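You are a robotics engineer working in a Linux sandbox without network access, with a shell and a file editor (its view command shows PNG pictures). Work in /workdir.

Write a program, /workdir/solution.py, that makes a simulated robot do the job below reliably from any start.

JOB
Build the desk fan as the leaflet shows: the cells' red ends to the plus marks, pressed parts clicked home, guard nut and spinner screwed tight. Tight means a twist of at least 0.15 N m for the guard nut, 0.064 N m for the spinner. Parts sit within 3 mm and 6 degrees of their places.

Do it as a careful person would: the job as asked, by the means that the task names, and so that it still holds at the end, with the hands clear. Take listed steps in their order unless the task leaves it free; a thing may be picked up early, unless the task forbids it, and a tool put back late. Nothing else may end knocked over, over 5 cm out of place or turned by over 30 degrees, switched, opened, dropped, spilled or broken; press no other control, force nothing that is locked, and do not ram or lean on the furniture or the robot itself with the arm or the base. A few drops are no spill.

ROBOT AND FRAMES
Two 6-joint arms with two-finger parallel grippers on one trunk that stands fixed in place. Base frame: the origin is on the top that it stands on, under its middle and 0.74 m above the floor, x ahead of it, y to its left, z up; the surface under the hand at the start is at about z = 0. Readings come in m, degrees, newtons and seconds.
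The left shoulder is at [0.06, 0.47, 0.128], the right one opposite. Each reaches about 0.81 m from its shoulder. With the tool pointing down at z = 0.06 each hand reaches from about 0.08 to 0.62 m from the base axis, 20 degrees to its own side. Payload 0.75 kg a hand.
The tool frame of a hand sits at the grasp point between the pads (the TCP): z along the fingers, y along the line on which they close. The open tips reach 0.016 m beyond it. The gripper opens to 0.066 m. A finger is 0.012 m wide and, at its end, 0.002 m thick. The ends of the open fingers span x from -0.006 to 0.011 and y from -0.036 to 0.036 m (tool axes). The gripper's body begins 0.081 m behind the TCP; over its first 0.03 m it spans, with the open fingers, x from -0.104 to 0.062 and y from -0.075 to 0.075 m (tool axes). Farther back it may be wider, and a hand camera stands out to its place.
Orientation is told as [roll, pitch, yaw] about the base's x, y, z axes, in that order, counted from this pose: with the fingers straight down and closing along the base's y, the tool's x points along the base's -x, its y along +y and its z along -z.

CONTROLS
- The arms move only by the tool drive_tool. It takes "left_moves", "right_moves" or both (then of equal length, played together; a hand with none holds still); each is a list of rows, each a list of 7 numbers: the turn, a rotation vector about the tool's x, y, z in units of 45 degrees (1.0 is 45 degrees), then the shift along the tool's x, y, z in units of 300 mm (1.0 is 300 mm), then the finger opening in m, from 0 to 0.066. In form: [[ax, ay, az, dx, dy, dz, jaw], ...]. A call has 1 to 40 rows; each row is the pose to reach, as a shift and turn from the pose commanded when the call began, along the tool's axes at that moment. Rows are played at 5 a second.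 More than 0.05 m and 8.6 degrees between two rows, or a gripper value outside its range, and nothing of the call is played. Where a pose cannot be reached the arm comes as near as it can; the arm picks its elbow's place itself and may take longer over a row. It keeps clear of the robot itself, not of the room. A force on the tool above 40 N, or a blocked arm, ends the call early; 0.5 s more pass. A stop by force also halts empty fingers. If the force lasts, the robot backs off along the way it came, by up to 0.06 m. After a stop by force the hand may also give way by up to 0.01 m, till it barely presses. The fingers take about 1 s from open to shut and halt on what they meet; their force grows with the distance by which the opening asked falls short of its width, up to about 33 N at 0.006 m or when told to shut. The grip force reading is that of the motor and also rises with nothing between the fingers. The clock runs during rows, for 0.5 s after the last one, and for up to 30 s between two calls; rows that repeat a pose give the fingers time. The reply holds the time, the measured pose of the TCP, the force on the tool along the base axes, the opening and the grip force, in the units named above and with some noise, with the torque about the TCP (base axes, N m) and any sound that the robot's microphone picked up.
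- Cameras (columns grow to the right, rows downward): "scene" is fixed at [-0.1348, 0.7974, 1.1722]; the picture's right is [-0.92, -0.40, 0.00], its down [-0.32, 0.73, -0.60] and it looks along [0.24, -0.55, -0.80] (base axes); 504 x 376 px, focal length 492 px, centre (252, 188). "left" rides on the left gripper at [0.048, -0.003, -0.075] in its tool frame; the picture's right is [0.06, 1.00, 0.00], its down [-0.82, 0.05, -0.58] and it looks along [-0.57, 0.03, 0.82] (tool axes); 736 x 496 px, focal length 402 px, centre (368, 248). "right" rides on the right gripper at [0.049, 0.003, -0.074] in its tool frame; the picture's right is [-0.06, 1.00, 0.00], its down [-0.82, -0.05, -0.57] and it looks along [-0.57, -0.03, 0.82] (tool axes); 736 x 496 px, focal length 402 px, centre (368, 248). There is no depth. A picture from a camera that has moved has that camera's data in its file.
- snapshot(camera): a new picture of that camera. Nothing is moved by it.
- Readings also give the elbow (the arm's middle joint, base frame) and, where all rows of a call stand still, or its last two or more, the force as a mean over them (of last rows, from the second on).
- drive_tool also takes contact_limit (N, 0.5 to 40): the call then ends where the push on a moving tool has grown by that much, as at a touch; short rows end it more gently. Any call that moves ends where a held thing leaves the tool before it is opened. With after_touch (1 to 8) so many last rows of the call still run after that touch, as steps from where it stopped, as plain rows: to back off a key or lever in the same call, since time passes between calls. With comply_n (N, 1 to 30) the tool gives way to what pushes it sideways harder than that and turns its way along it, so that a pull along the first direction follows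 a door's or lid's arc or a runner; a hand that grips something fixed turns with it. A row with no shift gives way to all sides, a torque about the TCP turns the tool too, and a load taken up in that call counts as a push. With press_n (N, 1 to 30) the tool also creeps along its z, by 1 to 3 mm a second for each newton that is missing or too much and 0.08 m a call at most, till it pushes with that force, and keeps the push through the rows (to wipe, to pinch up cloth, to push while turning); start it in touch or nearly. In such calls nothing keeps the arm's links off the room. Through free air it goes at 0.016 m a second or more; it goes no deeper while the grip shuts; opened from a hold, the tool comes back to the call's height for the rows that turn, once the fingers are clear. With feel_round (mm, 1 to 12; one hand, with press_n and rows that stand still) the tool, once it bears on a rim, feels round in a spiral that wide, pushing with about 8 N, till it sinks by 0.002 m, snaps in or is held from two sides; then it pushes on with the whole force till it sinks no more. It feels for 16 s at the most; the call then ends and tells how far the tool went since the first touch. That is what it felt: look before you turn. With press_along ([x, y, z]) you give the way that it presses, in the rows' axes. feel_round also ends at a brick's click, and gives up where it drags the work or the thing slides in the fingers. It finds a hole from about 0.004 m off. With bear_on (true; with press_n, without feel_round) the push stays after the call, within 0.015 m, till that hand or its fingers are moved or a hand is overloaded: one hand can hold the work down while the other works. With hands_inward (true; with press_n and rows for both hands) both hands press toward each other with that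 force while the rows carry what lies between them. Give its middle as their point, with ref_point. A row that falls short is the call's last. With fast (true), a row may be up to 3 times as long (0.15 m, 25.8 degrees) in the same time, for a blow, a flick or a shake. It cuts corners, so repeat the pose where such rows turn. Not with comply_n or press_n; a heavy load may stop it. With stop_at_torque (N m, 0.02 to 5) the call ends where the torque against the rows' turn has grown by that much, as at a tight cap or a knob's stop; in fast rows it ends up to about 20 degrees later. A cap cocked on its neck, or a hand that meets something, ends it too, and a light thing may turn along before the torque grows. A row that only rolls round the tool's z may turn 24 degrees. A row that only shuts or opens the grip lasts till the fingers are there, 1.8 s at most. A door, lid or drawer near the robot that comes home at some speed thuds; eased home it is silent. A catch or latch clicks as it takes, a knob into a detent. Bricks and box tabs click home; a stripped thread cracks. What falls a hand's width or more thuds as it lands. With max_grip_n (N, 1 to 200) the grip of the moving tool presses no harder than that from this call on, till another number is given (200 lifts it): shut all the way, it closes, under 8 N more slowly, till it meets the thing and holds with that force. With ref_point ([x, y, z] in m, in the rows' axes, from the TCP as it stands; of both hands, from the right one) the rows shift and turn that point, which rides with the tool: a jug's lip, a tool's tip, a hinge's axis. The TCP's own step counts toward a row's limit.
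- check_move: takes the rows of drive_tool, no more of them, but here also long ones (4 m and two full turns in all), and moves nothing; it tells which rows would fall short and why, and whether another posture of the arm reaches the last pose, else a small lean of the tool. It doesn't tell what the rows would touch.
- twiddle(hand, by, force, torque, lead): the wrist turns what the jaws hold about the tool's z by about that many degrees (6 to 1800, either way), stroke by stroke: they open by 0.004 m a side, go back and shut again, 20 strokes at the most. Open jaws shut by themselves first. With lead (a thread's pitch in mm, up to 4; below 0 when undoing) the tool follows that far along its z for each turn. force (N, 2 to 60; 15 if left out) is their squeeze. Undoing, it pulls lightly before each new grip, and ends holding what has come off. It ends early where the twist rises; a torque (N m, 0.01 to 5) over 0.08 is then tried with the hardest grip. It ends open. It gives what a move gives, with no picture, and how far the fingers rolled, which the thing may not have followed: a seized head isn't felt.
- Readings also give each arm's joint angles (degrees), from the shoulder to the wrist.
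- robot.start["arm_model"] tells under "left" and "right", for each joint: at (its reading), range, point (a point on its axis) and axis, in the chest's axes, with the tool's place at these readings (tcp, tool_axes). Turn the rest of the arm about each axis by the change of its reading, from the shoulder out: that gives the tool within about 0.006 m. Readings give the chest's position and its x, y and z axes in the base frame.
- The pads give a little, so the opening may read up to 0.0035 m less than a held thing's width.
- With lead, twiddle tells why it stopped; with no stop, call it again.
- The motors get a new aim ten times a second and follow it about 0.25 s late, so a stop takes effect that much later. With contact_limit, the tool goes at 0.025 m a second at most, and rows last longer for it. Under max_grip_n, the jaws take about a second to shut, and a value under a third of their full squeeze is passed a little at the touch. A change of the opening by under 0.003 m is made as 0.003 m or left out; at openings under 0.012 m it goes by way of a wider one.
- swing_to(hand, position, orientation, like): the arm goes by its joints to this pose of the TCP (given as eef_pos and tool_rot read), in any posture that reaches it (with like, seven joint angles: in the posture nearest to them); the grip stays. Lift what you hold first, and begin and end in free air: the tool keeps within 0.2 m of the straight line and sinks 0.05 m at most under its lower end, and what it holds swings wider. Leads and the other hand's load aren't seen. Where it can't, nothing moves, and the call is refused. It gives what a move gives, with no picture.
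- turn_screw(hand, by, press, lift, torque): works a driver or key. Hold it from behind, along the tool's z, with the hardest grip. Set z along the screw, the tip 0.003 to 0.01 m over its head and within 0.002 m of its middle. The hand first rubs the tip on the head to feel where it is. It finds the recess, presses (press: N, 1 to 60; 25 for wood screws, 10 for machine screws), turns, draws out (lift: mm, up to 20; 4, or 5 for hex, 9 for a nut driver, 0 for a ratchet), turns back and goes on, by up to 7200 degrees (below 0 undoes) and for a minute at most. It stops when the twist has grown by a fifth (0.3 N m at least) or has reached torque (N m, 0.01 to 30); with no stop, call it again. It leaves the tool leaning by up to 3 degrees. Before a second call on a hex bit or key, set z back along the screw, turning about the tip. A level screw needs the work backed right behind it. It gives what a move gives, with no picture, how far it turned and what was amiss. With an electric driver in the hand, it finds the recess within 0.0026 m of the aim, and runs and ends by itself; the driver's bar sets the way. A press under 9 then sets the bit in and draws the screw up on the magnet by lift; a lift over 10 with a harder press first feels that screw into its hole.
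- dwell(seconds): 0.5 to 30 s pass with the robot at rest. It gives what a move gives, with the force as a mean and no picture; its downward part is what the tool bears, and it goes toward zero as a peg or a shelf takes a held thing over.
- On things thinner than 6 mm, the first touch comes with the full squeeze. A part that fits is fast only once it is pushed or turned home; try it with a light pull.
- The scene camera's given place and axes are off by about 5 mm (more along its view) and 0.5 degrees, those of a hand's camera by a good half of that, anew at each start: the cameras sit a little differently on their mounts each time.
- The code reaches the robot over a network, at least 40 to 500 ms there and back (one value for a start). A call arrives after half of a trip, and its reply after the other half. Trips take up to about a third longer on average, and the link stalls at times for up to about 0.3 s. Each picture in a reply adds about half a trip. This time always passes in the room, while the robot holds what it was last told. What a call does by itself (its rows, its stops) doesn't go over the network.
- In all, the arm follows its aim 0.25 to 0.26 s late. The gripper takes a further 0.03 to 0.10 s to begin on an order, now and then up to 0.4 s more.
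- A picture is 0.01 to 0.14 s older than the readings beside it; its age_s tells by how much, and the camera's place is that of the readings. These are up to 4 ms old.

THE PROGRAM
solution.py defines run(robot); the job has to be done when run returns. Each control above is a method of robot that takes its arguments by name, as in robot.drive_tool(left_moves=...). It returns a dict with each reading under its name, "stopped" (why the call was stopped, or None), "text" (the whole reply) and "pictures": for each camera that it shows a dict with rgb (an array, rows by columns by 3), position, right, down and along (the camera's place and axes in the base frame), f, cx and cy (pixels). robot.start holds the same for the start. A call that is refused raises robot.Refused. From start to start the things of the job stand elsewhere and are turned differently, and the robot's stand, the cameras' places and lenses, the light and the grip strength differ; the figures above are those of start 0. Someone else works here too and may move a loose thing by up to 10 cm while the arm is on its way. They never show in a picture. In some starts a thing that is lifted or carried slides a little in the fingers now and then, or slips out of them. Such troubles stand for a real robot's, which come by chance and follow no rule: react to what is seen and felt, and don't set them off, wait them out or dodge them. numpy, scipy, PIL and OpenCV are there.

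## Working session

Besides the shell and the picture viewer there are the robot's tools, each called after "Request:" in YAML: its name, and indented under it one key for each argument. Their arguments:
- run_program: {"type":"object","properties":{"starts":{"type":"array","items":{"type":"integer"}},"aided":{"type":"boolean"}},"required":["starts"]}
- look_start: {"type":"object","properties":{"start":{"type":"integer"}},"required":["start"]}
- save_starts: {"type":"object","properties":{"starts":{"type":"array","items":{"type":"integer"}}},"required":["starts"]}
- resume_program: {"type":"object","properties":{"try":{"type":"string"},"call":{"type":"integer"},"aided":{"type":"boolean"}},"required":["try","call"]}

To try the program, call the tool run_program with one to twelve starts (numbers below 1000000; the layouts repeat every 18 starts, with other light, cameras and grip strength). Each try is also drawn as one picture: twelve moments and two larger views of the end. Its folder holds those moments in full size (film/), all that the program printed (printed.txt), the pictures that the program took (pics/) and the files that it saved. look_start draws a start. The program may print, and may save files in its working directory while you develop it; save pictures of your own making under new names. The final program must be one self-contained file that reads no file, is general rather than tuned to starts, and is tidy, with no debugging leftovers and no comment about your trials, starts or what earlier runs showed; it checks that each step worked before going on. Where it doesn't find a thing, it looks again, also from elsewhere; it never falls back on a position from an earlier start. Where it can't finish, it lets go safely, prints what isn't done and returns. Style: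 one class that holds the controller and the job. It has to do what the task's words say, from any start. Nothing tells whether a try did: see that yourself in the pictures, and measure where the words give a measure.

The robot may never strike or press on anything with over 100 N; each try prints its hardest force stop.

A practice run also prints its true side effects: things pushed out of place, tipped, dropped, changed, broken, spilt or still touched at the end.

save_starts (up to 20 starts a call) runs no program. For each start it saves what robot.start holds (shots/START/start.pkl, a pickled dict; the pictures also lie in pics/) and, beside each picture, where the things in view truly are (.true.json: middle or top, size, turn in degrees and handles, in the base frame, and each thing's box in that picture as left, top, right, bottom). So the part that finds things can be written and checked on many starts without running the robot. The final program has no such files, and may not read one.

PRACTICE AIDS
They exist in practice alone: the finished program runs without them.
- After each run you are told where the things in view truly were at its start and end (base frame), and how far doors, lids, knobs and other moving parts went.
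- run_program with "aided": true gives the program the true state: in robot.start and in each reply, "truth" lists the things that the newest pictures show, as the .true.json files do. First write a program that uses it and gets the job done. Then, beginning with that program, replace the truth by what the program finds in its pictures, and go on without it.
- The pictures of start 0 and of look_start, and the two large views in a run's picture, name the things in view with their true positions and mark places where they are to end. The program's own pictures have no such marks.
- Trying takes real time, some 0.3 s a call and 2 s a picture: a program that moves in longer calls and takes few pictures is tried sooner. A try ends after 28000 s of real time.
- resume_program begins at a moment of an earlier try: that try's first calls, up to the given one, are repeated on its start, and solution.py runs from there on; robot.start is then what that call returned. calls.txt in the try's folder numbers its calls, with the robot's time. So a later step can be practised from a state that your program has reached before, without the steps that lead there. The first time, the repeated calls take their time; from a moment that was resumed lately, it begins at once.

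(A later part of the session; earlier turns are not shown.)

```bash
cd /workdir; cat src/45_search.py
```

```text
# ---------------------------------------------------------------- searching

WORK_AREA = np.array([(-50, -522), (690, 522)])


def classes_of(view):
    """Each pixel's colour class. What is neither mat nor coloured counts as pale."""
    if view.classes is None:
        scores = colour_scores(view.image)
        scores[..., [ANY, DARK]], scores[..., PALE] = 0, 0.45
        view.classes = scores.argmax(2).astype(np.uint8)
        mat = (view.classes == MAT) & (view.mask == 0)
        view.level = np.median(view.image[..., 1][mat]) if mat.any() else 100.0
    return view.classes


def pixels_in_view(view, points):
    """The rows and columns of the points, and which of them the view shows."""
    columns, rows = np.round(project(view, points)).astype(int).T
    height, width = view.mask.shape
    shown = (rows >= 0) & (rows < height) & (columns >= 0) & (columns < width)
    shown &= (points - view.pose[:3, 3]) @ view.pose[:3, 2] > 15
    at = np.where(shown, rows, 0), np.where(shown, columns, 0)
    return at, shown & (view.mask[at] == 0)


def cover(view, things, margin=3):
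    """The pixels that the things may hide."""
    mask = np.zeros(view.mask.shape, np.uint8)
    for thing in things:
        for bound in thing.kind.blocks:
            rim = rim_points([bound])
            points = carry(thing.pose, np.vstack([rim, rim + UP * bound[5]]))
            points = points[(points - view.pose[:3, 3]) @ view.pose[:3, 2] > 15]
            if len(points) > 2:
                corners = np.round(np.clip(project(view, points), -5000, 5000)).astype(np.int32)
                cv2.fillConvexPoly(mask, cv2.convexHull(corners), 1)
    return cv2.dilate(mask, np.ones((2 * margin + 1, 2 * margin + 1)))


def screens(things):
    """The things as bodies that only hide others."""
    return [body(thing.kind.shape, thing.pose, free=False, grow=1.5) for thing in things]


def seeds(view, colour, known):
    """The middles of the patches of a colour that nothing known explains: (pixel, radius), the widest first."""
    classes = classes_of(view)
    patches = classes == colour
    if colour == PALE:
        _, holes, stats, _ = cv2.connectedComponentsWithStats(np.uint8(~patches & (view.mask == 0)), connectivity=4)
        patches = patches | (stats[holes, cv2.CC_STAT_AREA] < 900 * (view.focal / view.pose[2, 3]) ** 2)
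    patches = np.uint8(patches & (view.mask == 0) & (cover(view, known) == 0))
    depth = cv2.distanceTransform(np.pad(patches, 1), cv2.DIST_L2, 5)[1:-1, 1:-1]
    rows, columns = np.nonzero((depth > 3) & (depth == cv2.dilate(depth, np.ones((7, 7)))))
    found = []
    for k in np.argsort(-depth[rows, columns]):
        pixel = np.array([columns[k], rows[k]])
        if all(norm(pixel - other) > 1.2 * radius + 3 for other, radius in found):
            found.append((pixel, depth[rows[k], columns[k]]))
    return found


def mat_round(view, point, radius):
    """The share of a circle round the point on which the mat shows."""
    at, shown = pixels_in_view(view, point + rim_points(np.array([disc(radius, 0)]), radius / 6))
    return ((classes_of(view)[at] == MAT) & shown).sum() / max(shown.sum(), 8)


def shows_probes(view, sort, t):
    """Whether the telling places of a part at this pose have their colours."""
    for point, colour in sort.probes:
        at, shown = pixels_in_view(view, carry(t, point + rim_points(np.array([disc(2, 0)]), 2)))
        seen, bright = classes_of(view)[at], view.image[at].max(1) / view.level
        right = {DARK: (seen == PALE) & (bright < 1.25), PALE: (seen == PALE) & (bright > 1.0)}.get(colour, seen == colour)
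        if shown.all() and right.mean() < 0.25:
            return False
    return True


def free_standing(view, samples):
    """The share of the contour that has the mat, or something as dark, right beside it."""
    beside = (samples.pixels + 4 * samples.normals)[samples.contour]
    columns, rows = np.clip(np.round(beside).astype(int), 0, np.array(view.mask.shape[::-1]) - 1).T
    return np.mean((classes_of(view)[rows, columns] == MAT) | (view.image[rows, columns].max(1) < view.level))


def slide(view, item, others, reach):
    """Shifts a body over the mat, by so many pixels at most, to where it matches the picture best."""
    middle = carry(item.pose, item.shape.middle)
    pixels, worth = best_shift(view, item, others, reach)
    item.pose = shift(*cast(view, project(view, middle) + pixels, middle[2]) - middle) @ item.pose
    return worth


def settle(view, sort, item, others):
    """Fits a part that stands on the mat or has fallen. Its pose comes back as the camera's reading has it."""
    level, lying = item.pose[2, 3], fallen(item.pose)
    stands = tie(None, item, upright(item.pose, level), (40, 40, 0.3, 0.1, 0.1, 30 if sort.period else 0.1))
    ties = [anyhow(sort, item, 1.5, 2) if lying else stands, tie(None, view, view.read, view.sigmas)]
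    found = fit([(view, item)], ties, others, (10, 6, 3) if view.sigmas[3:].max() < 1 else (16, 12, 8, 5, 3))[0]
    seen = view.read @ inverse(view.pose) @ item.pose
    found.kind, found.pose = sort, seen if lying else upright(seen, level)
    found.good = found.count > 25 and found.share > 0.5 and (
        found.outline > 0.55 if lying else found.outline > 0.7 and shows_probes(view, sort, item.pose))
    found.score = found.good * (found.share + found.outline - 1.1)
    found.sighting = sighting(found.samples) if found.good and found.share > 0.6 and found.count > 60 else None
    view.pose = view.read.copy()
    return found


def keyed(view, sort, t):
    """The pose of a part, turned about its axis to where the view shows its key."""
    view.pose, view.free, tries = view.read.copy(), False, [(0.55, 0.0)]
    for turn in range(-20, 21, 4) if sort.key else ():
        item = body(sort.key, t @ rot_z(turn))
        found = fit([(view, item)], [tie(None, item, item.pose, (0.4, 0.4, 0.4, 0.2, 0.2, 3))])[0]
        tries.append((found.share * (found.count > 60), yaw_of(inverse(t) @ item.pose)))
    view.free = True
    return t @ rot_z(max(tries)[1])


def try_kind(view, sort, point, scale, others):
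    """The best fit of a kind of part near a point, or None. The view has `scale` pixels to a mm there."""
    starts = []
    for yaw in np.arange(0, sort.period or 1, 15):
        item = body(sort.shape, shift(*point[:2]) @ rot_z(yaw))
        starts.append((slide(view, item, others, scale * (8 + sort.radius - 0.8 * sort.core)), item))
    starts.sort(key=lambda start: -start[0])
    least = max(0.3 if sort.period else 0.65, 0.7 * starts[0][0])
    fits = [settle(view, sort, item, others) for worth, item in starts[:4 if sort.period == 360 else 2] if worth > least]
    fits = [f for f in fits if f.good and shown_share(view, f) > 0.6 and free_standing(view, f.samples) > 0.4]
    return max(fits, key=lambda found: found.score, default=None)


def shown_share(view, thing):
    return pixels_in_view(view, carry(thing.pose, thing.kind.shape.edges[::5, :3]))[1].mean()


def mat_beside(view, t):
    """How much mat shows along the two sides of a cell: none if it lies in its cradle."""
    at, shown = pixels_in_view(view, carry(t, [(x, y, 4) for x in (-15, -5, 5, 15) for y in (-14, 14)]))
    return ((classes_of(view)[at] == MAT) & shown).sum() / max(shown.sum(), 1)


def hunt(view, names, known):
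    """The parts of the named kinds that the view shows, beside those that are known."""
    finds = []
    for colour in {hue(KIT[name]) for name in names}:
        for pixel, radius in seeds(view, colour, known):
            others = screens(known + finds)
            if finds and cover(view, finds)[pixel[1], pixel[0]]:
                continue
            fits = []
            for name in names:
                sort = KIT[name]
                point = cast(view, pixel, min(sort.blocks[0, 5] / 2, 20))
                scale = view.focal / carry(inverse(view.pose), point)[2]
                if (hue(sort) == colour and scale > 0.6
                        and 0.55 * sort.core - 1 < radius / scale < 1.4 * sort.core + 3
                        and (WORK_AREA[0] < point[:2]).all() and (point[:2] < WORK_AREA[1]).all()
                        and mat_round(view, point, 1.1 * sort.radius + 6) > 0.4):
                    fits.append(try_kind(view, sort, point, scale, others))
            if any(fits):
                finds.append(max(filter(None, fits), key=lambda found: found.score))
    return finds


# ---------------------------------------------------------------- fallen parts
# A part that has been dropped may lie on its side, lean on something or rest on the fan.

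def lattice(low, high, step):
    return np.stack(np.meshgrid(*map(np.arange, low, high, (step,) * 3), indexing="ij"), -1).astype(float)


def fallen(t):
    return tilt_of(t) > 0.01 or t[2, 3] > CRADLE + 0.01


def anyhow(sort, item, mm, degrees):
    """A belief that a part lies about as it does. A round one has no cause to turn about its axis."""
    return tie(None, item, item.pose, np.r_[mm, mm, mm, np.where(sort.axis, 0.1, degrees)], shift(*sort.shape.middle))


def levelled(sort, t):
    """The pose of a round part, turned about its axis until its y lies level."""
    middle = shift(*sort.shape.middle)
    return max((t @ middle @ spin(angle * sort.axis) @ inverse(middle) for angle in range(0, 360, 3)),
               key=lambda turned: turned[2, 2] - abs(turned[2, 1]))


def top_doubt(view, sort, t):
    """Above zero, the view shows a puck's hole where its plain top should be, or none where the hole should be."""
    facing = unit(view.pose[:3, 3] - carry(t, sort.shape.middle)) @ t[:3, 2]
    spots = [pixels_in_view(view, carry(t @ shift(z=sort.height * (facing > 0)), circle(radius))) for radius in (1, 4.8)]
    middle, rim = (np.median(view.image[at].sum(1)) + 1 for at, _ in spots)
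    return facing ** 3 * (min(abs(1 - middle / rim), 0.2) - 0.08) * all(shown.all() for _, shown in spots)


def right_way_up(views, sort, t):
    """The pose of a part, turned over if it is a puck and the views show that it lies the other way round."""
    if sort.rescues and not sort.period and sum(top_doubt(view, sort, t) for view in views) > 0.006:
        return levelled(sort, t @ shift(z=sort.height) @ rot_y(180))
    return t


def hue(sort):
    return PALE if sort.colour == DARK else sort.colour


def suspects(views, sort, known, near):
    """The places where the views agree on the part's colour and no known thing explains it, the likeliest first."""
    space, votes = lattice((*WORK_AREA[0], 6), (*WORK_AREA[1], 190), 6), -1
    for view in views:
        classes, (at, shown) = classes_of(view), pixels_in_view(view, space.reshape(-1, 3))
        unknown = cover(view, [thing for thing in known if hue(thing.kind) == hue(sort)]) == 0
        votes = votes + np.where(classes == MAT, -9, (classes == hue(sort)) & unknown)[at] * shown
    heap = gaussian_filter(np.maximum(votes, 0.0).reshape(space.shape[:3]), min(sort.radius, 30) / 12, mode="constant")
    heap *= np.exp(-space[..., 2] / 150)
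    peaks = (heap > 0.05) & (heap == maximum_filter(heap, 7))
    worth = np.minimum(heap[peaks], 0.5) * np.exp(-np.linalg.norm((space[peaks] - near)[:, :2], axis=1) / 150)
    return space[peaks][np.argsort(-worth)]


def lying_poses(views, sort, point):
    """The poses near a point in which a part's contours lie best on all the views, the best first."""
    span, scale = min(12 + sort.radius / 2, 30), 2 if sort.radius < 20 else 4
    shifts = lattice((-span,) * 3, (span + 1,) * 3, scale / 1.4).reshape(-1, 3)
    moves = [(project(view, point + shifts) - project(view, point)).T[::-1] / scale for view in views]
    heart, options = shift(*-sort.shape.edges[:, :3].mean(0)), []
    for yaw, tilt, turn in product(range(0, max(sort.period, 180), 20), range(-sort.topple, sort.topple + 1, 20),
                                   range(0, sort.period % 360 or 1, 20)):
        item, total = body(sort.shape, shift(*point) @ rot_z(yaw) @ rot_y(tilt) @ rot_z(turn) @ heart), 0
        for view, move in zip(views, moves):
            worths = shift_worths(view, item, [], min(np.abs(move).max(), 40) * scale, scale, 60)
            total = total + map_coordinates(worths, move + len(worths) // 2, order=0)
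        options.append((total.max(), shift(*shifts[total.argmax()]) @ item.pose))
    return [t for _, t in sorted(options, key=lambda option: -option[0])]


def fit_lying(views, sort, t, others):
    """Fits a part in any pose to several views at once: how well it fits, and its pose."""
    item = body(sort.shape, t)
    ties = [tie(None, view, view.read, view.sigmas) for view in views]
    finds = fit([(view, item) for view in views], ties + [anyhow(sort, item, 6, 15)], others, (10, 7, 5, 3), most=200)
    for view in views:
        view.pose = view.read.copy()
    marks = sorted((found.share + found.outline) / 2 for found in finds if found.count > 25)[-3:]
    return np.mean(marks) if len(marks) > 1 else 0.0, levelled(sort, item.pose)


def find_lying(views, sort, points, others):
    """The pose of a part that lies near one of the points, or None."""
    for point in points:
        fits = [fit_lying(views, sort, t, others) for t in lying_poses(views, sort, point)[:8]]
        mark, t = max(fits, key=lambda found: found[0] - tilt_of(found[1]) / 5000)
        if mark > 0.72:
            return right_way_up(views, sort, t)
    return None


# ---------------------------------------------------------------- the mat
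# A grid notes where bare mat has been seen, and where something that is not a part has covered it.

CELL = 3.0
GRID = np.stack(np.meshgrid(np.arange(0, 720, CELL), np.arange(-561, 561, CELL), 0.0, indexing="ij"), -1)[:, :, 0]


def read_mat(view, known):
    """The cells that the view shows bare, and those that it shows covered by something unknown."""
    at, shown = pixels_in_view(view, GRID.reshape(-1, 3))
    shown &= np.linalg.norm(GRID.reshape(-1, 3) - view.pose[:3, 3], axis=1) < 650
    shown &= cover(view, known, 5)[at] == 0
    mat = classes_of(view)[at] == MAT
    return (shown & mat).reshape(GRID.shape[:2]), (shown & ~mat).reshape(GRID.shape[:2])


def wedge(front, right, left):
    """The planes round the leaflet's stand, whose face leans back from its front edge."""
    return np.array([[-0.81, 0, 0.59, 0.81 * front], [0, 1, 0, -left], [0, -1, 0, right], [0, 0, 1, -270]])


def find_leaflet(covered):
    """The front, right and left bounds of the one large thing at the far side, or None."""
    middle = (GRID[..., 0] > 330) & (GRID[..., 0] < 680) & (np.abs(GRID[..., 1]) < 420)
    whole = cv2.morphologyEx(np.uint8(covered & middle), cv2.MORPH_CLOSE, np.ones((15, 15)))
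    cells = GRID[cv2.morphologyEx(whole, cv2.MORPH_OPEN, np.ones((21, 21))) > 0]
    if len(cells) < 1500:
        return None
    cells = cells[cells[:, 0] < cells[:, 0].min() + 60]
    return cells[:, 0].min(), cells[:, 1].min(), cells[:, 1].max()


def find_fixtures(covered):
    """The low things on the mat that are no parts."""
    count, labels, stats, _ = cv2.connectedComponentsWithStats(cv2.morphologyEx(np.uint8(covered), cv2.MORPH_OPEN, np.ones((5, 5))))
    fixtures = []
    for label in range(1, count):
        middle, size, angle = cv2.minAreaRect(GRID[labels == label][:, :2].astype(np.float32))
        if max(size) < 130:
            bounds = np.array([block(*(np.array(size) + CELL) / 2, 12)])
            sort = SimpleNamespace(blocks=bounds, rim=rim_points(bounds), colour=DARK)
            fixtures.append(SimpleNamespace(kind=sort, pose=shift(*middle) @ rot_z(angle)))
    return fixtures
```

```bash
cd /workdir; cat src/30_parts.py; cat dev/devkit.py
```

```text
# ---------------------------------------------------------------- the kit
# Each part's frame has its origin under its middle and z up, as it stands on the mat and in the fan.

def rounded(half_x, half_y, corner, z):
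    return [(sx * (half_x - corner + corner * np.cos(a)), sy * (half_y - corner + corner * np.sin(a)), z)
            for sx in (1, -1) for sy in (1, -1) for a in np.linspace(0, np.pi / 2, 6)]


def trimmed(piece, keep):
    """The piece with only those edge samples for which keep(x, y, z) holds."""
    piece.edges = piece.edges[keep(*piece.edges[:, :3].T)]
    return piece


def post(*steps, colour=PALE, base=0.0):
    """Round steps of (radius, top), one upon the other."""
    profile = [(0, base)]
    for radius, top in steps:
        profile += [(radius, profile[-1][1]), (radius, top)]
    return lathe(profile + [(0, profile[-1][1])], colour)


def ring(inner, outer, z0, z1, colour=PALE):
    return lathe([(inner, z0 + 1), (inner, z0), (outer, z0), (outer, z1), (inner, z1), (inner, z0 + 1)], colour)


def circle(radius):
    return [(radius * np.cos(a), radius * np.sin(a), 0) for a in np.linspace(0, 2 * np.pi, 28, endpoint=False)]


def puck(radius, height, chamfer, colour):
    return lathe([(0, 0), (radius, 0), (radius, height - chamfer), (radius - chamfer, height), (0, height)], colour)


def foot_shape():
    top = 19.6
    plate = solid(rounded(62.0, 68.0, 10.3, 2.2) + rounded(62.0, 68.0, 10.3, top), hides=False)
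    walls = [box(*b, 2, top, seen=False) for b in
             ((-62, -37.8, -58, 58), (37.8, 62, -58, 58), (-52, 52, -68, -57.3), (-52, 52, -2.6, 68))]
    marks = [outline(rectangle(x0, x1, y - half, y + half, 8.7))
             for y in (-43.4, -16.4) for x0, x1, half in ((2.6, 21.3, 6.9), (-18.0, -6.9, 1.1))]
    socket = shape(box(-16.2, 16.2, -12.2, 12.2, top, 33.5, hides=False), opening(-11.2, 11.2, -7.2, 7.2, 32.0, 90, 50),
                   repeated(shape(box(11.2, 16.2, -12.2, 12.2, top, 33, seen=False),
                                  box(-16.2, 16.2, 7.2, 12.2, top, 33, seen=False)), 2))
    return shape(plate, *walls, opening(-37.8, 37.8, -57.3, -2.6, top), *marks, placed(socket, shift(0, 33.0)),
                 placed(post((2.8, 28.7), base=top, colour=ANY), shift(48.0, 54.0)))


def cell_shape():
    def barrel(x0, x1, colour):
        angles = np.linspace(0, 2 * np.pi, 28, endpoint=False)
        return solid([(x, 9.0 * np.cos(a), 9.0 + 9.0 * np.sin(a)) for x in (x0, x1) for a in angles], colour)

    def terminal(x, radius):
        return placed(outline(circle(radius)), shift(x, 0, 9) @ rot_y(90 * np.sign(x)))

    band = 23.1
    red = barrel(band, 31.0, RED)
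    red.edges[red.edges[:, 0] < band + 1e-3, 13] = ANY
    return shape(trimmed(barrel(-31.9, band, BLUE), lambda x, y, z: x < band - 1e-3), red,
                 terminal(-32.3, 6.3), terminal(31.2, 5.1))


def lid_shape():
    return box(-39.7, 39.7, -29.3, 29.3, 4.6, 18.0)


def yoke_shape():
    low, high, fork = 14.8, 21.3, 45.7
    prongs = [trimmed(box(26.9, 34.9, *sorted((4.2 * s, 10.9 * s)), fork, 58.6), lambda x, y, z: z > fork + 1e-3)
              for s in (1, -1)]
    arm = trimmed(box(26.9, 34.9, -10.9, 10.9, high, fork),
                  lambda x, y, z: ((z < fork - 1e-3) | (np.abs(y) < 4)) & ((z > high + 1e-3) | (x < 28)))
    bar = trimmed(box(-34.9, 34.9, -10.9, 10.9, low, high), lambda x, y, z: (z < high - 1e-3) | (np.abs(x) < 26))
    return shape(box(-11.2, 11.2, -6.7, 6.7, 0, low), bar, repeated(shape(arm, *prongs), 2))


def pod_shape():
    return shape(lathe([(0, 0), (22.3, 0), (25.9, 8.5), (25.9, 43.5), (24.9, 44.4), (0, 44.4)]),
                 repeated(box(25, 36.9, -4.0, 4.0, 19.4, 28.5), 2), box(-11.0, 11.0, -14.0, 14.0, 44.4, 46.3),
                 post((10.8, 58.3), base=46.3), post((2.5, 87.4), base=58.3, colour=ANY))


def back_guard_shape():
    ear = shape(trimmed(box(65, 84.7, -8.9, 8.9, 27.0, 31.7), lambda x, y, z: x > 66),
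                placed(post((3.5, 35.2), (2.5, 43.7), base=31.7), shift(76.9)))
    return shape(ring(62.7, 66.0, 15.6, 31.7), lathe([(15, 0), (26.7, 0), (26.7, 2.7), (15, 2.7)]),
                 opening(-11.2, 11.2, -14.2, 14.2, 2.7), repeated(ear, 2))


def front_guard_ears():
    return repeated(placed(ring(3.7, 8.6, 0, 4.0), shift(77.0)), 2)


def front_guard_shape():
    return shape(ring(62.9, 66.1, 0, 12.0), post((18.9, 35.3), (4.7, 40.6), base=23.9), front_guard_ears())


def propeller_hub():
    return lathe([(2.5, 19), (2.5, 0), (14.0, 0), (14.0, 19.7), (2.5, 19.7), (2.5, 19)], TEAL)


def propeller_shape():
    corners = np.array([(10.3, 10.1, 1.1), (29.2, 39.0, 0.9), (20.9, 50.4, 3.8), (9.0, 55.1, 6.3), (-4.0, 55.7, 8.4),
                        (-16.8, 53.2, 10.1), (-28.0, 46.8, 11.1), (-34.6, 34.6, 12.0), (-29.1, 34.5, 11.8),
                        (-20.0, 29.1, 11.9), (-13.5, 21.8, 11.8), (-6.9, 11.8, 11.9)])
    blade = [line(a, b, *(unit(np.cross(b - a, UP)) / 50 + s * UP for s in (1, -1)), TEAL)
             for a, b in zip(corners, corners[1:])]
    return shape(propeller_hub(), repeated(shape(*blade, solid(corners - 1.5 * UP, seen=False)), 3))


def knob_shape():
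    return puck(11.0, 13.7, 1.2, DARK)


def nut_shape():
    return lathe([(11.2, 1), (11.2, 0), (19.1, 0), (19.1, 10.5), (12.3, 10.5), (11.2, 9.3), (11.2, 1)])


def spinner_shape():
    return puck(11.1, 16.0, 1.3, PALE)


def clip_shape():
    return puck(7.5, 14.0, 1.2, ORANGE)


def cap_shape():
    return puck(18.9, 9.9, 1.3, TEAL)


def block(half_x, half_y, top, corner=0.0, at=(0, 0)):
    """A bound of something, for keeping clear of it: an upright prism with round corners."""
    return [*at, half_x, half_y, corner, top]


def disc(radius, top, at=(0, 0)):
    return block(radius, radius, top, radius, at)


def distances(blocks, t, points):
    """How far each point is from the nearest of the blocks, which stand at the pose t."""
    local = carry(inverse(t), points)[:, None]
    beyond = np.abs(local[..., :2] - blocks[:, :2]) - blocks[:, 2:4] + blocks[:, 4:5]
    flat = np.linalg.norm(np.maximum(beyond, 0), axis=2) + np.minimum(beyond.max(2), 0) - blocks[:, 4]
    beyond = np.stack([flat, local[..., 2] - blocks[:, 5]], -1)
    return (np.linalg.norm(np.maximum(beyond, 0), axis=2) + np.minimum(beyond.max(2), 0)).min(1)


def rim_points(blocks, step=12.0):
    """Points round the outline of the blocks, at their base."""
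    points = []
    for x, y, half_x, half_y, corner, _ in blocks:
        angles = np.linspace(0, 2 * np.pi, 4 * int(np.ceil(max(half_x, half_y) * 1.6 / step)), endpoint=False)
        outward = np.c_[np.cos(angles), np.sin(angles)]
        square = np.clip(outward * 1.42, -1, 1) * (half_x - corner, half_y - corner)
        points.append(np.c_[(x, y) + square + corner * outward, 0 * angles])
    return np.vstack(points)


def grips(width, z, yaws=(0, 180), at=(0, 0), cost=0.0, lift=5.0, depth=0.0):
    """Ways to hold a part: how wide it is there, and the point between the fingers about which they lean.

    That point rises by `lift` as they lean, and the tips reach beyond it by `depth`."""
    return [SimpleNamespace(width=width, tips=shift(*at, z) @ rot_z(yaw) @ DOWN, cost=cost, lift=lift, depth=depth)
            for yaw in yaws]


def kind(piece, colour, blocks, period, holds, seats=(), entry=0.0, top=None, parent="foot", probes=(), key=None,
         clicks=False, force=3, spring=0.0, thread=None, stall=5.0, perch=0.0, opening=12.0, rescues=(),
         axis=(0, 0, 0)):
    """What is known of a kind of part.

    period: the turn after which it looks the same (0 if round); seats: its poses in the foot's frame;
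    entry: how far over its seat it first meets the fan; stall: how far over it a light push may leave it;
    perch: how far over its seat it rests till it clicks; top: the gap, height and yaw of fingers that press on it;
    force: the hardest push in N that it gets while it is held; spring: how far a spring at its -x end has to give;
    thread: its pitch and the twist in N m that it is tightened to; opening: how far the fingers open to leave it;
    probes: telling places and their colours; key: the small pieces by which alone its turn shows;
    rescues: more grips, for when it has fallen; axis: the one about which it is round, if not z."""
    blocks = np.array(blocks, float)
    radius = (np.hypot(*(np.abs(blocks[:, :2]) + blocks[:, 2:4] - blocks[:, 4:5]).T) + blocks[:, 4]).max()
    return SimpleNamespace(shape=piece, built=piece, colour=colour, blocks=blocks, period=period, grips=holds,
                           seats=seats, entry=entry, top=top, parent=parent, probes=probes, key=key, clicks=clicks,
                           force=force, spring=spring, thread=thread, stall=stall, perch=perch, opening=opening,
                           rescues=list(rescues), topple=120 if rescues and period < 360 else 40,
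                           axis=np.array(axis if period else UP),
                           turns=range(0, 360, period or 20), count=max(len(seats), 1), height=blocks[:, 5].max(),
                           radius=radius, core=blocks[0, 2:4].min(), rim=rim_points(blocks))


def on_axis(z, x=0.0):
    return shift(x, 33, z)


DOWN = np.diag([-1.0, 1.0, -1.0, 1.0])
TIPS = shift(3, 0, 17)
ALL_ROUND = range(0, 360, 20)
CRADLE = 4.0
KIT = {
    "foot": kind(foot_shape(), PALE, [block(62, 68, 20, 10), block(17, 13, 34, at=(0, 33)), disc(4, 30, (48, 54))], 360,
                 grips(24.4, 23, at=(0, 33))),
    "cell": kind(cell_shape(), BLUE, [block(33, 9.2, 18)], 360, grips(18.2, 7, lift=-3),
                 [shift(0, -43.5, 11), shift(0, -16.5, 11)], 11, (40, 18, 90), clicks=True, force=15, spring=0.9, stall=3.5,
                 perch=2, opening=5, axis=(1, 0, 0), probes=[((27.5, 0, 16), RED), ((-24, 0, 16), BLUE)],
                 rescues=[hold for x in (-22, -12, 12, 22) for hold in grips(18.2, 7, at=(x, 0), cost=abs(x) / 6, lift=-3)]),
    "lid": kind(lid_shape(), PALE, [block(40, 29.5, 19)], 180, grips(59, 10),
                [shift(0, -30, 15)], 7, (20, 18, 0), clicks=True, force=23, probes=[((0, 0, 18), PALE)]),
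    "knob": kind(knob_shape(), DARK, [disc(11, 14)], 0, grips(22, 6, ALL_ROUND),
                 [shift(48, 54, 22)], 10, (4, 13.7, 0), clicks=True, force=23, probes=[((0, 4, 14), DARK)],
                 rescues=grips(22, 8, lift=0, depth=3)),
    "yoke": kind(yoke_shape(), PALE, [block(35, 11, 59)], 180, grips(21.6, 15),
                 [on_axis(21)], 16, (4, 21.3, 0), clicks=True, force=27, stall=7,
                 rescues=[hold for x in (31, -31) for hold in grips(8, 37, (90, 270), (x, 0), lift=0, depth=5)]),
    "pod": kind(pod_shape(), PALE, [disc(26, 45), block(37, 4, 27), disc(11, 88)], 180,
                grips(52, 28) + grips(52, 28, (30, 150, 210, 330), cost=4),
                [on_axis(47.8)], 15, (38, 44.4, 0), "yoke", clicks=True, force=27, stall=7,
                rescues=grips(52, 37, (60, 75, 90, 105, 120, 240, 255, 270, 285, 300), lift=0, depth=5)),
    "back guard": kind(back_guard_shape(), PALE, [disc(66, 32), block(85, 9, 45)], 180,
                       grips(3.2, 20, at=(0, 64.4)) + grips(3.2, 20, at=(0, -64.4)),
                       [on_axis(91.3)], 15, (38, 2.7, 0), "pod", stall=3.5, probes=[((0, 0, 1), MAT)]),
    "nut": kind(nut_shape(), PALE, [disc(19, 11)], 0, grips(38, 3, ALL_ROUND),
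                [on_axis(94.3)], 14, (28, 10.5, 0), "pod", thread=(1.25, 0.17), stall=10, opening=10),
    "propeller": kind(propeller_shape(), TEAL, [disc(16, 20), disc(57, 13)], 120, grips(28, 12.5, range(52, 360, 60)),
                      [on_axis(108.3)], 28, (16, 19.7, 0), "pod", force=7, stall=6),
    "spinner": kind(spinner_shape(), PALE, [disc(11, 16)], 0, grips(22, 6, ALL_ROUND),
                    [on_axis(127.9)], 9, (4, 16, 0), "pod", thread=(0.84, 0.09), stall=7, opening=10,
                    probes=[((0, 0, 16), PALE)], rescues=grips(22, 9, lift=0, depth=3)),
    "front guard": kind(front_guard_shape(), PALE, [disc(66, 30), disc(19, 42), block(86, 9, 5)], 180,
                        grips(37.8, 30) + grips(37.8, 30, (20, 160, 200, 340), cost=6),
                        [on_axis(123.0)], 14, (20, 35.3, 0), "back guard", stall=2.5, probes=[((0, 10, 35), PALE)],
                        key=front_guard_ears()),
    "clip": kind(clip_shape(), ORANGE, [disc(7.5, 14)], 0, grips(15, 6, ALL_ROUND),
                 [on_axis(127.2, 77), on_axis(127.2, -77)], 9, None, "back guard", clicks=True, stall=5.5, perch=2.2,
                 rescues=grips(15, 8, lift=0, depth=2)),
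    "cap": kind(cap_shape(), TEAL, [disc(19, 10)], 0, grips(38, 2.5, ALL_ROUND),
                [on_axis(158.8)], 7, (10, 9.9, 0), "front guard", clicks=True, force=23, probes=[((0, 0, 10), TEAL)]),
}
for kind_name, kind_of_part in KIT.items():
    kind_of_part.name = kind_name
# Once on its shaft the propeller may turn, so only its hub is looked for, and its blades may hide anything.
KIT["propeller"].built = shape(propeller_hub(), tubes=[(0, 0, 14, 56, 1, 12)])


# ---- dev only
import pickle, time, sys, os, traceback
np.set_printoptions(suppress=True, linewidth=200, precision=1)
cv2.setNumThreads(1)
TRUE = {'weighted foot':'foot','long cell':'cell','battery lid':'lid','speed knob':'knob','yoke':'yoke','motor pod':'pod','back guard':'back guard','guard nut':'nut','three-blade propeller':'propeller','spinner':'spinner','front guard':'front guard','rim clip':'clip','centre cap':'cap'}
OUT = open('dev.txt', 'a')
def tp(t): return shift(t['centre'][0]*1000, t['centre'][1]*1000, 0) @ rot_z(t['yaw'])
class Spy:
    def __init__(s, robot): s._r = robot; s.start = robot.start; s.Refused = robot.Refused; s.n = 0; s.shot = None; s.log = []
    def __getattr__(s, name):
        def f(**kw):
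            s.n += 1
            try: r = getattr(s._r, name)(**kw)
            except s.Refused as e: print('   #%d %s REFUSED %s' % (s.n, name, str(e)[:200]), file=OUT, flush=True); raise
            if name == 'snapshot': s.shot = r
            else: s.log.append((s.n, name, kw, {k: v for k, v in r.items() if k not in ('pictures', 'truth', 'text')}))
            extra = {k: v for k, v in r.items() if v and not (k.startswith(('left_', 'right_', 'chest', 'stopped in')) or 'joints allow' in k or k in ('text', 'clock', 'pictures', 'truth', 'stops so far'))}
            if extra and name != 'snapshot' or 'heard' in extra: print('   #%d %s %s' % (s.n, name, str(extra)[:260]), file=OUT, flush=True)
            return r
        return f
class Dev(FanBuilder):
    met = 0
    def __init__(s, robot, resume=None):
        s.shots = 0; s.tag = ''; s.t0 = time.time(); s.detail = False
        if resume: s.robot = Spy(robot); s.restore('/workdir/runs/%s.pkl' % resume); s.call('dwell', seconds=0.5); s.robot.n = s.calls + 1
        else: super().__init__(Spy(robot))
    def look(s, arm):
        v = super().look(arm); s.shots += 1; v.name = '%03d_%s_%s' % (s.shots, arm.name[0], s.tag); v.truth = s.robot.shot.get('truth')
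        p = s.robot.shot['pictures'][arm.name]; v.raw = p['rgb']
        pickle.dump(dict(pic=p, arm={k: x for k, x in vars(arm).items() if k != 'part'}, held=arm.part and arm.part.name, joints=v.joints, gap=v.gap, truth=v.truth, n=s.robot.n,
                         parts=[(q.name, 'fitted' if any(q is f for f in s.fan) else 'loose', q.pose, q.seat, q.rise) for q in s.parts], fan=[q.name for q in s.fan], tools={a.name: s.tool(a) for a in s.arms}), open(v.name + '.pkl', 'wb'))
        return v
    def say(s, *a): print('[%d t%.0f r%.0f p%d]' % (s.robot.n, s.reply['clock'], time.time() - s.t0, s.shots), *[round(float(x), 2) if isinstance(x, float) else x for x in a], file=OUT, flush=True)
    def checkpoint(s, name):
        s.calls = s.robot.n; kinds = [p.kind for p in s.parts]
        for p in s.parts: p.kind = None
        pickle.dump({k: v for k, v in vars(s).items() if k not in ('robot', 'reply', 't0')}, open('cp_%s.pkl' % name, 'wb'))
        for p, k in zip(s.parts, kinds): p.kind = k
        s.say('=====', name)
    def restore(s, path):
        vars(s).update(pickle.load(open(path, 'rb')))
        for p in s.parts: p.kind = KIT[p.name]
        for a in s.arms: a.balance = getattr(a, 'balance', np.ones(3))
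    def persist(s, label, method, *a):
        s.tag = ''.join(map(str, a)).replace(' ', '') or method; s.checkpoint(s.tag); ok = super().persist(label, method, *a); s.truths(); return ok
    def recover(s): s.say('RECOVER after', s.why); return super().recover()
    def true_pose(s, part):
        c = [t for t in (s.robot.shot or {}).get('truth') or [] if TRUE.get(t['name']) == part.name]
        return min(c, key=lambda t: norm((tp(t) - part.pose)[:2, 3])) if c else None
    def truths(s):
        T = (s.robot.shot or {}).get('truth') or []; f = [t for t in T if t['name'] == 'weighted foot']
        if f and s.fan:
            F = inverse(tp(f[0])); s.say('  truth foot', f[0]['centre'][:2], f[0]['yaw'], [(TRUE[t['name']], *carry(F, 1000 * np.array(t['centre'])).round().astype(int).tolist(), round(wrap(t['yaw'] - f[0]['yaw']))) for t in T if TRUE.get(t['name']) in [p.name for p in s.fan[-2:]] and t is not f[0] and norm(carry(F, 1000 * np.array(t['centre']))[:2]) < 100])
    def survey(s):
        super().survey(); s.say('walls', [int(w[0, 3]) for w in s.walls], 'fixtures', [np.r_[f.pose[:2, 3], 2 * f.kind.blocks[0, 2:4]].astype(int).tolist() for f in s.fixtures])
    def choose_site(s):
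        t = super().choose_site(); s.say('site', (t @ on_axis(0))[:2, 3], yaw_of(t), [p.name for p in s.parts if p.name != 'foot' and s.hinders(p, t)]); return t
    def recalibrate(s, views=()):
        super().recalibrate(views)
        if not views: s.say('calib', *[a.offsets for a in s.arms], max(x.misfit for x in s.sightings))
    def take_stock(s, views, names):
        n = len(s.parts); super().take_stock(views, names)
        if s.site is not None: s.say('stock', names, [(p.name, p.pose[:3, 3].round()) for p in s.parts[n:]])
    def choose(s, part, goals):
        p = super().choose(part, goals)
        s.say('choose', part.name, part.pose[:3, 3], *(['NONE'] if p is None else [p.arm.name, 'lean %.0f gap %.0f score %.1f' % (180 - tilt_of(p.grasp), p.gap, p.score), 'q', solve(p.arm.name, part.pose @ p.grasp).round()]), *['met', s.met] * bool(s.met)); s.met = 0; return p
    def sight(s, view, thing, reach=0):
        f = super().sight(view, thing, reach)
        if s.site is not None and hasattr(thing, 'name'): s.say('  sight', thing.name, '%.2f %.2f %d' % (f.share, f.outline, f.count), '' if f.good else 'BAD', twist_of(inverse(thing.pose) @ f.pose)[[0, 1, 5]])
        return f
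    def measure_grip(s, view, again=True):
        g = view.arm.grip; f = super().measure_grip(view, again)
        s.say('  held %.2f %d' % (f.share, f.count), twist_of(inverse(TIPS) @ view.arm.grip @ inverse(g) @ TIPS), 'gap', view.gap); return f
    def sight_fan(s, view, doubtful=None):
        global fit
        old = s.fan[0].pose; keep = fit; got = []
        def spy(*a, **k): got.append(keep(*a, **k)); return got[-1]
        fit = spy
        try: r = super().sight_fan(view, doubtful)
        finally: fit = keep
        names = [p.name for p in s.fan] + ['?']
        s.say('  fan', '' if r else 'NOMATCH', ' '.join('%s %.2f/%d' % (n[:5], f.share, f.count) for n, f in zip(names, got[0]) if f.count > 15), twist_of(inverse(old) @ s.fan[0].pose)[[0, 1, 2, 5]],
              *(['miss', doubtful.name, twist_of(inverse(raised(s.place_of(doubtful), doubtful.rise)) @ doubtful.pose), 'rise', float(doubtful.rise)] if doubtful is not None else []))
        return r
    def offs(s, arm):
        if arm.part and arm.part.seat is not None:
            return (s.tool(arm) @ arm.grip - s.place_of(arm.part))[:3, 3]
    def sink(s, arm, goal, **k):
        n = s.robot.n; super().sink(arm, goal, **k)
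        if s.robot.n - n > 9: s.say('  sink', s.robot.n - n, (s.tool(arm) - goal)[:3, 3])
    def creep(s, arm, goal, free=True):
        r = super().creep(arm, goal, free)
        if not free and s.offs(arm) is not None: s.trail = getattr(s, 'trail', []) + ['%.1f(%.1f)' % (s.offs(arm)[2], norm(s.offs(arm)[:2]))]
        return r
    def push(s, arm, force, over=None):
        r = super().push(arm, force, over)
        if over is not None:
            s.say('  push', arm.name[0], force, s.offs(arm) if s.offs(arm) is not None else (s.tool(arm) - over)[:3, 3], 'F', np.round(s.reply[arm.name + '_ft_force']), ' '.join(getattr(s, 'trail', []))); s.trail = []
        return r
    def twist(s, arm):
        m = super().twist(arm); key = s.robot.n
        if getattr(s, 'twisted', None) != key: s.twisted = key; s.twists = getattr(s, 'twists', []) + ['%.0f:%.2f' % (s.read_joints(arm)[5], m)]
        return m
    def stroke(s, arm, part, friction):
        z = s.tool(arm)[:3, 3]; r = super().stroke(arm, part, friction); s.say('  stroke', r, float(friction), ' '.join(s.twists), s.tool(arm)[:3, 3] - z); s.twists = []; return r
    def press(s, part): s.say('press', part.name, s.clicks_due()); super().press(part); s.say('pressed', s.clicks_due())
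    def pinch(s, part): s.say('pinch', s.clicks_due()); s.detail = True; super().pinch(part); s.detail = False; s.say('pinched', s.clicks_due())
    def trim(s, arm, goal, movers=(0, 4), free=True):
        m = s.miss(arm, goal); super().trim(arm, goal, movers, free)
        if s.detail: s.say('  trim', m, s.miss(arm, goal), 'q', s.joints(arm).round(), 'sag', arm.sag)
        if not free: s.trail = getattr(s, 'trail', []) + ['t(%.1f)' % norm(s.miss(arm, goal)[:2])]
    def set_jaw(s, arm, width):
        t = s.tool(arm); super().set_jaw(arm, width)
        if s.detail: s.say('  jaw', float(s.gap(arm)), 'moved', (s.tool(arm) - t)[:3, 3], 'F', np.round(s.reply[arm.name + '_ft_force']), s.reply[arm.name + '_finger_force'])
    def meets_itself(s, arm, tool, gap):
        r = super().meets_itself(arm, tool, gap)
        if r: s.met = getattr(s, 'met', 0) + 1
        return r
_init = Setback.__init__
def _note(e, *a): _init(e, *a); Dev.why = a[0]; print('   SETBACK', a[0], file=OUT, flush=True)
Setback.__init__ = _note; Dev.why = ''
def run(robot):
    s = Dev(robot, RESUME)
    try: s.build()
    except Exception: traceback.print_exc(file=OUT); OUT.flush(); raise
    finally: s.say('END', s.steps[:1], 'cpu', time.process_time()); pickle.dump(s.robot.log, open('log.pkl', 'wb'))
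```

```bash
cd /workdir/dev; cat nv.py; echo ------; cat off.py; echo -----; cat t89.py; echo -----; cat t90.py; echo ----; cat x_drop.py; echo ----; cat summ.sh; ls ../runs | tail -40 | tr '\n' ' '
```

```text
from pfit import *
TRUE = {'weighted foot':'foot','long cell':'cell','battery lid':'lid','speed knob':'knob','yoke':'yoke','motor pod':'pod','back guard':'back guard','guard nut':'nut','three-blade propeller':'propeller','spinner':'spinner','front guard':'front guard','rim clip':'clip','centre cap':'cap'}
def nload(f, arms=None):
    d=pickle.load(open(f,'rb')); v=make_view(d['pic']); v.d=d; v.raw=d['pic']['rgb']; v.name=os.path.basename(f)[:-4]
    v.arm=arms[d['arm']['name']] if arms else SimpleNamespace(**d['arm']); v.joints=d['joints']; v.gap=d['gap']; return reorient(v)
def reorient(v):
    a=v.arm; v.tool,v.read=forward(a.name,v.joints+a.offsets[:6]),camera_of(a,v.joints); v.pose=v.read.copy(); v.mask=finger_mask(v,v.tool,v.gap); v.sigmas=2*SIGHT_SIGMAS
    return v
def files(run,pat='*'): return sorted(glob.glob(f'/workdir/runs/{run}*/[0-9][0-9][0-9]_{pat}.pkl'))
def nearest(v,name):
    return min([p for p in v.d['parts'] if p[0]==name],key=lambda p:norm(project(v,p[2][:3,3])-(368,170)))[2]
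_bal={}
def bload(f, arms=None):
    """with white balance from the run's first picture of that hand"""
    v=nload(f,arms); key=(os.path.dirname(f),v.arm.name)
    if key not in _bal:
        if 'balance' in v.d['arm']: _bal[key]=v.d['arm']['balance']
        else: w=nload(sorted(glob.glob(key[0]+'/[0-9][0-9][0-9]_%s_*.pkl'%v.arm.name[0]))[0]); _bal[key]=white_balance(w,w.tool,w.gap)
    v.image=make_view(v.d['pic'],_bal[key]).image; return v
def L(run,n,arms=None): return bload(glob.glob(f'/workdir/runs/{run}/{n:03d}_*.pkl')[0],arms)
class U(pickle.Unpickler):
    def find_class(s,m,n):
        try: return super().find_class(m,n)
        except Exception: return SimpleNamespace
def cp(run,name): return U(open(f'/workdir/runs/{run}/cp_{name}.pkl','rb')).load()
------
from nv import *
for _f in sorted(glob.glob('/workdir/src/[67]*.py')): pass
exec(compile(open('/workdir/src/60_builder.py').read()+open('/workdir/src/70_job.py').read(),'job','exec'))
def offline(run,name):
    s=object.__new__(FanBuilder); vars(s).update(cp(run,name)); s.tried=[]
    for p in s.parts: p.kind=KIT[p.name]
    return s
-----
from t88 import *
from off import *
def case(d):
    s=offline(d.run,d.cp); views=[L(d.run,n) for n in d.shots]
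    for v in views: v.sigmas=1.8*SIGHT_SIGMAS
    for f in s.fixtures: f.kind.colour=DARK
    return s,views
if __name__=='__main__':
    tiles=[]
    for d in drops():
        if d.name in sys.argv[1].split(',') and (d.tilt>5 or d.where=='fan' or len(sys.argv)>2):
            s,views=case(d); sort=KIT[d.name]; t0=time.time(); known=s.standing()+s.fixtures
            sus=[p for p,_ in zip(suspects(views,sort,known,s.last_seen),range(3))]
            print(d.run,d.name,d.tilt,d.centre,'sus',[(p-d.centre).round().astype(int).tolist() for p in sus],'%.0fs'%(time.time()-t0))
            others=[body(p.kind.shape,p.pose,free=False,grow=1.5) for p in s.standing()]
            for p in sus[:1]:
                P=lying_poses(views,sort,p); F=[fit_lying(views,sort,t,others) for t in P[:8]]
                print('    ',' '.join('%.2f/%.0f/%.0f'%(f.score,tilt_of(f.pose),norm(carry(f.pose,sort.shape.middle)-d.centre)) for f in F),'%.0fs'%(time.time()-t0))
-----
from t89 import *
for d in drops():
    if d.name in sys.argv[1].split(',') and (d.tilt>5 or d.where=='fan'):
        s,views=case(d); sort=KIT[d.name]; t0=time.time(); s.meets_itself=lambda *a:False
        t=find_lying(views,sort,s.suspected(views,d.name),screens(s.standing()))
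        if t is None: print(d.run,d.name,'NOT FOUND'); continue
        part=s.add(d.name,t)
        for step in range(2):
            spots=s.free_spots(part); p=s.choose(part,spots); t=part.pose; lay=p is None and tilt_of(t)>45
            if lay: spots=[on_its_side(part,x) for x in spots]; p=s.choose(part,spots)
            print(d.run,d.name,d.tilt,'tilt %.0f'%tilt_of(t),'LAY'*int(lay),'NONE' if p is None else '%s w%.0f lean %.0f slant %.0f y %.2f gap %.0f score %.1f %s q %s'%(p.arm.name,p.width,180-tilt_of(p.grasp),180-tilt_of(t@p.grasp),(t@p.grasp)[2,1],p.gap,p.score,p.easy,solve(p.arm.name,t@p.grasp).round()),'%.0fs'%(time.time()-t0),flush=True)
            if not sort.period and d.tilt>45 and not step: print('     doubt',np.array([top_doubt(v,sort,t) for v in views])*100, 'hole seen in', [round(float(unit(v.pose[:3,3]-t[:3,3])@-t[:3,2]),2) for v in views])
            if not lay or p is None: break
            part.pose=next(g@s.placing(p.arm,part,inverse(p.grasp),g) for g in spots if s.placing(p.arm,part,inverse(p.grasp),g) is not None)
----
class Drop(Dev):
    def drop(s, name, where, rng):
        s.tag = 'take' + name.replace(' ', '')
        part = next(p for p in s.loose() if p.name == name and not getattr(p, 'done', 0)); part.done = 1
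        seat = part.kind.seats[rng.integers(len(part.kind.seats))]; goal = s.fan[0].pose @ seat
        s.tried = []; arm = s.take(part, [goal])
        if arm is None: return
        if where == 'fan':
            turn = s.placing(arm, part, arm.grip, goal); a = rng.uniform(0, 2 * np.pi); r = rng.uniform(15, 60)
            tool = shift(r * np.cos(a), r * np.sin(a), part.kind.entry + rng.uniform(25, 45)) @ goal @ turn @ inverse(arm.grip)
        else:
            spot = s.free_spots(part)[0]; tool = s.tool(arm); tool = shift(*(spot - tool @ arm.grip)[:2, 3], rng.uniform(30, 110)) @ tool
        s.travel(arm, tool); at = s.tool(arm) @ arm.grip
        arm.part = None; s.set_jaw(arm, s.gap(arm) + 8); s.play(arm, [arm.aim] * 6)
        s.parts = [p for p in s.parts if p is not part]; s.last_seen = upright(at)[:3, 3]
        s.rise(arm, 30)
        s.tag = 'drop' + name.replace(' ', ''); s.checkpoint('%s_%d' % (s.tag, s.shots)); got = None
        for view in s.look_round(s.free_arms(s.last_seen)[0], s.last_seen, 300 + s.last_seen[2]):
            c = [t for t in view.truth or [] if TRUE.get(t['name']) == name]
            if c: got = min(c, key=lambda t: norm(1000 * np.array(t['centre'][:2]) - at[:2, 3]))
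        s.say('DROPPED', name, where, at[:3, 3].round(), got and (got['centre'], got['tilt'], got['foot_top_z']))
        if got:
            sort = SimpleNamespace(blocks=np.array([disc(part.kind.radius, 1000 * got['foot_top_z'][1])])); sort.rim = rim_points(sort.blocks)
            s.fixtures.append(SimpleNamespace(kind=sort, pose=shift(*1000 * np.array(got['centre'][:2]))))
    def build(s):
        while len(s.steps) > 14 and s.persist(*s.steps[0]): s.steps.pop(0)
        rng = np.random.default_rng(int(abs(s.parts[0].pose[0, 3] + s.arms[0].offsets[0]) * 1000))
        for name, where in PLAN(rng):
            try: s.drop(name, where, rng)
            except (Setback, s.robot.Refused, StopIteration, IndexError, ValueError, TypeError) as e:
                s.say('skip', name, repr(e))
                for arm in s.arms:
                    arm.part = None; s.set_jaw(arm, 66); s.rise(arm, 40)
def PLAN(rng):
    early = list(rng.permutation(['cell', 'knob', 'lid', 'yoke', 'pod']))
    return [(str(n), 'fan') for n in early[:2]] + [(str(n), 'mat') for n in early[2:] + ['spinner', 'clip', 'nut', 'cap', 'clip'] if n != 'cell']
def run(robot):
    s = Drop(robot, RESUME)
    try: s.build()
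    except Exception: traceback.print_exc(file=OUT); OUT.flush(); raise
----
#!/bin/bash
# summ.sh RUN : short account of each start of a run
cd /workdir/runs
for d in $1*; do echo "== $d"; grep -E "SETBACK|Traceback|Error|END|REFUSED|pop|thud|crack|site |stopped|stock" $d/dev.txt | cut -c1-${2:-150} | head -${3:-25}; done
030_start275 030_start277 030_start278 030_start279 030_start281 030_start283 030_start286 031_start279 032_start293 032_start296 032_start297 032_start298 032_start301 032_start304 032_start311 032_start314 033_start324 033_start325 033_start326 033_start327 033_start328 033_start330 033_start331 033_start336 033_start338 034_start342 034_start348 034_start350 034_start351 034_start353 034_start356 034_start357 034_start358 034_start359 035_start360 035_start361 035_start362 035_start363 035_start364 035_start366 
```

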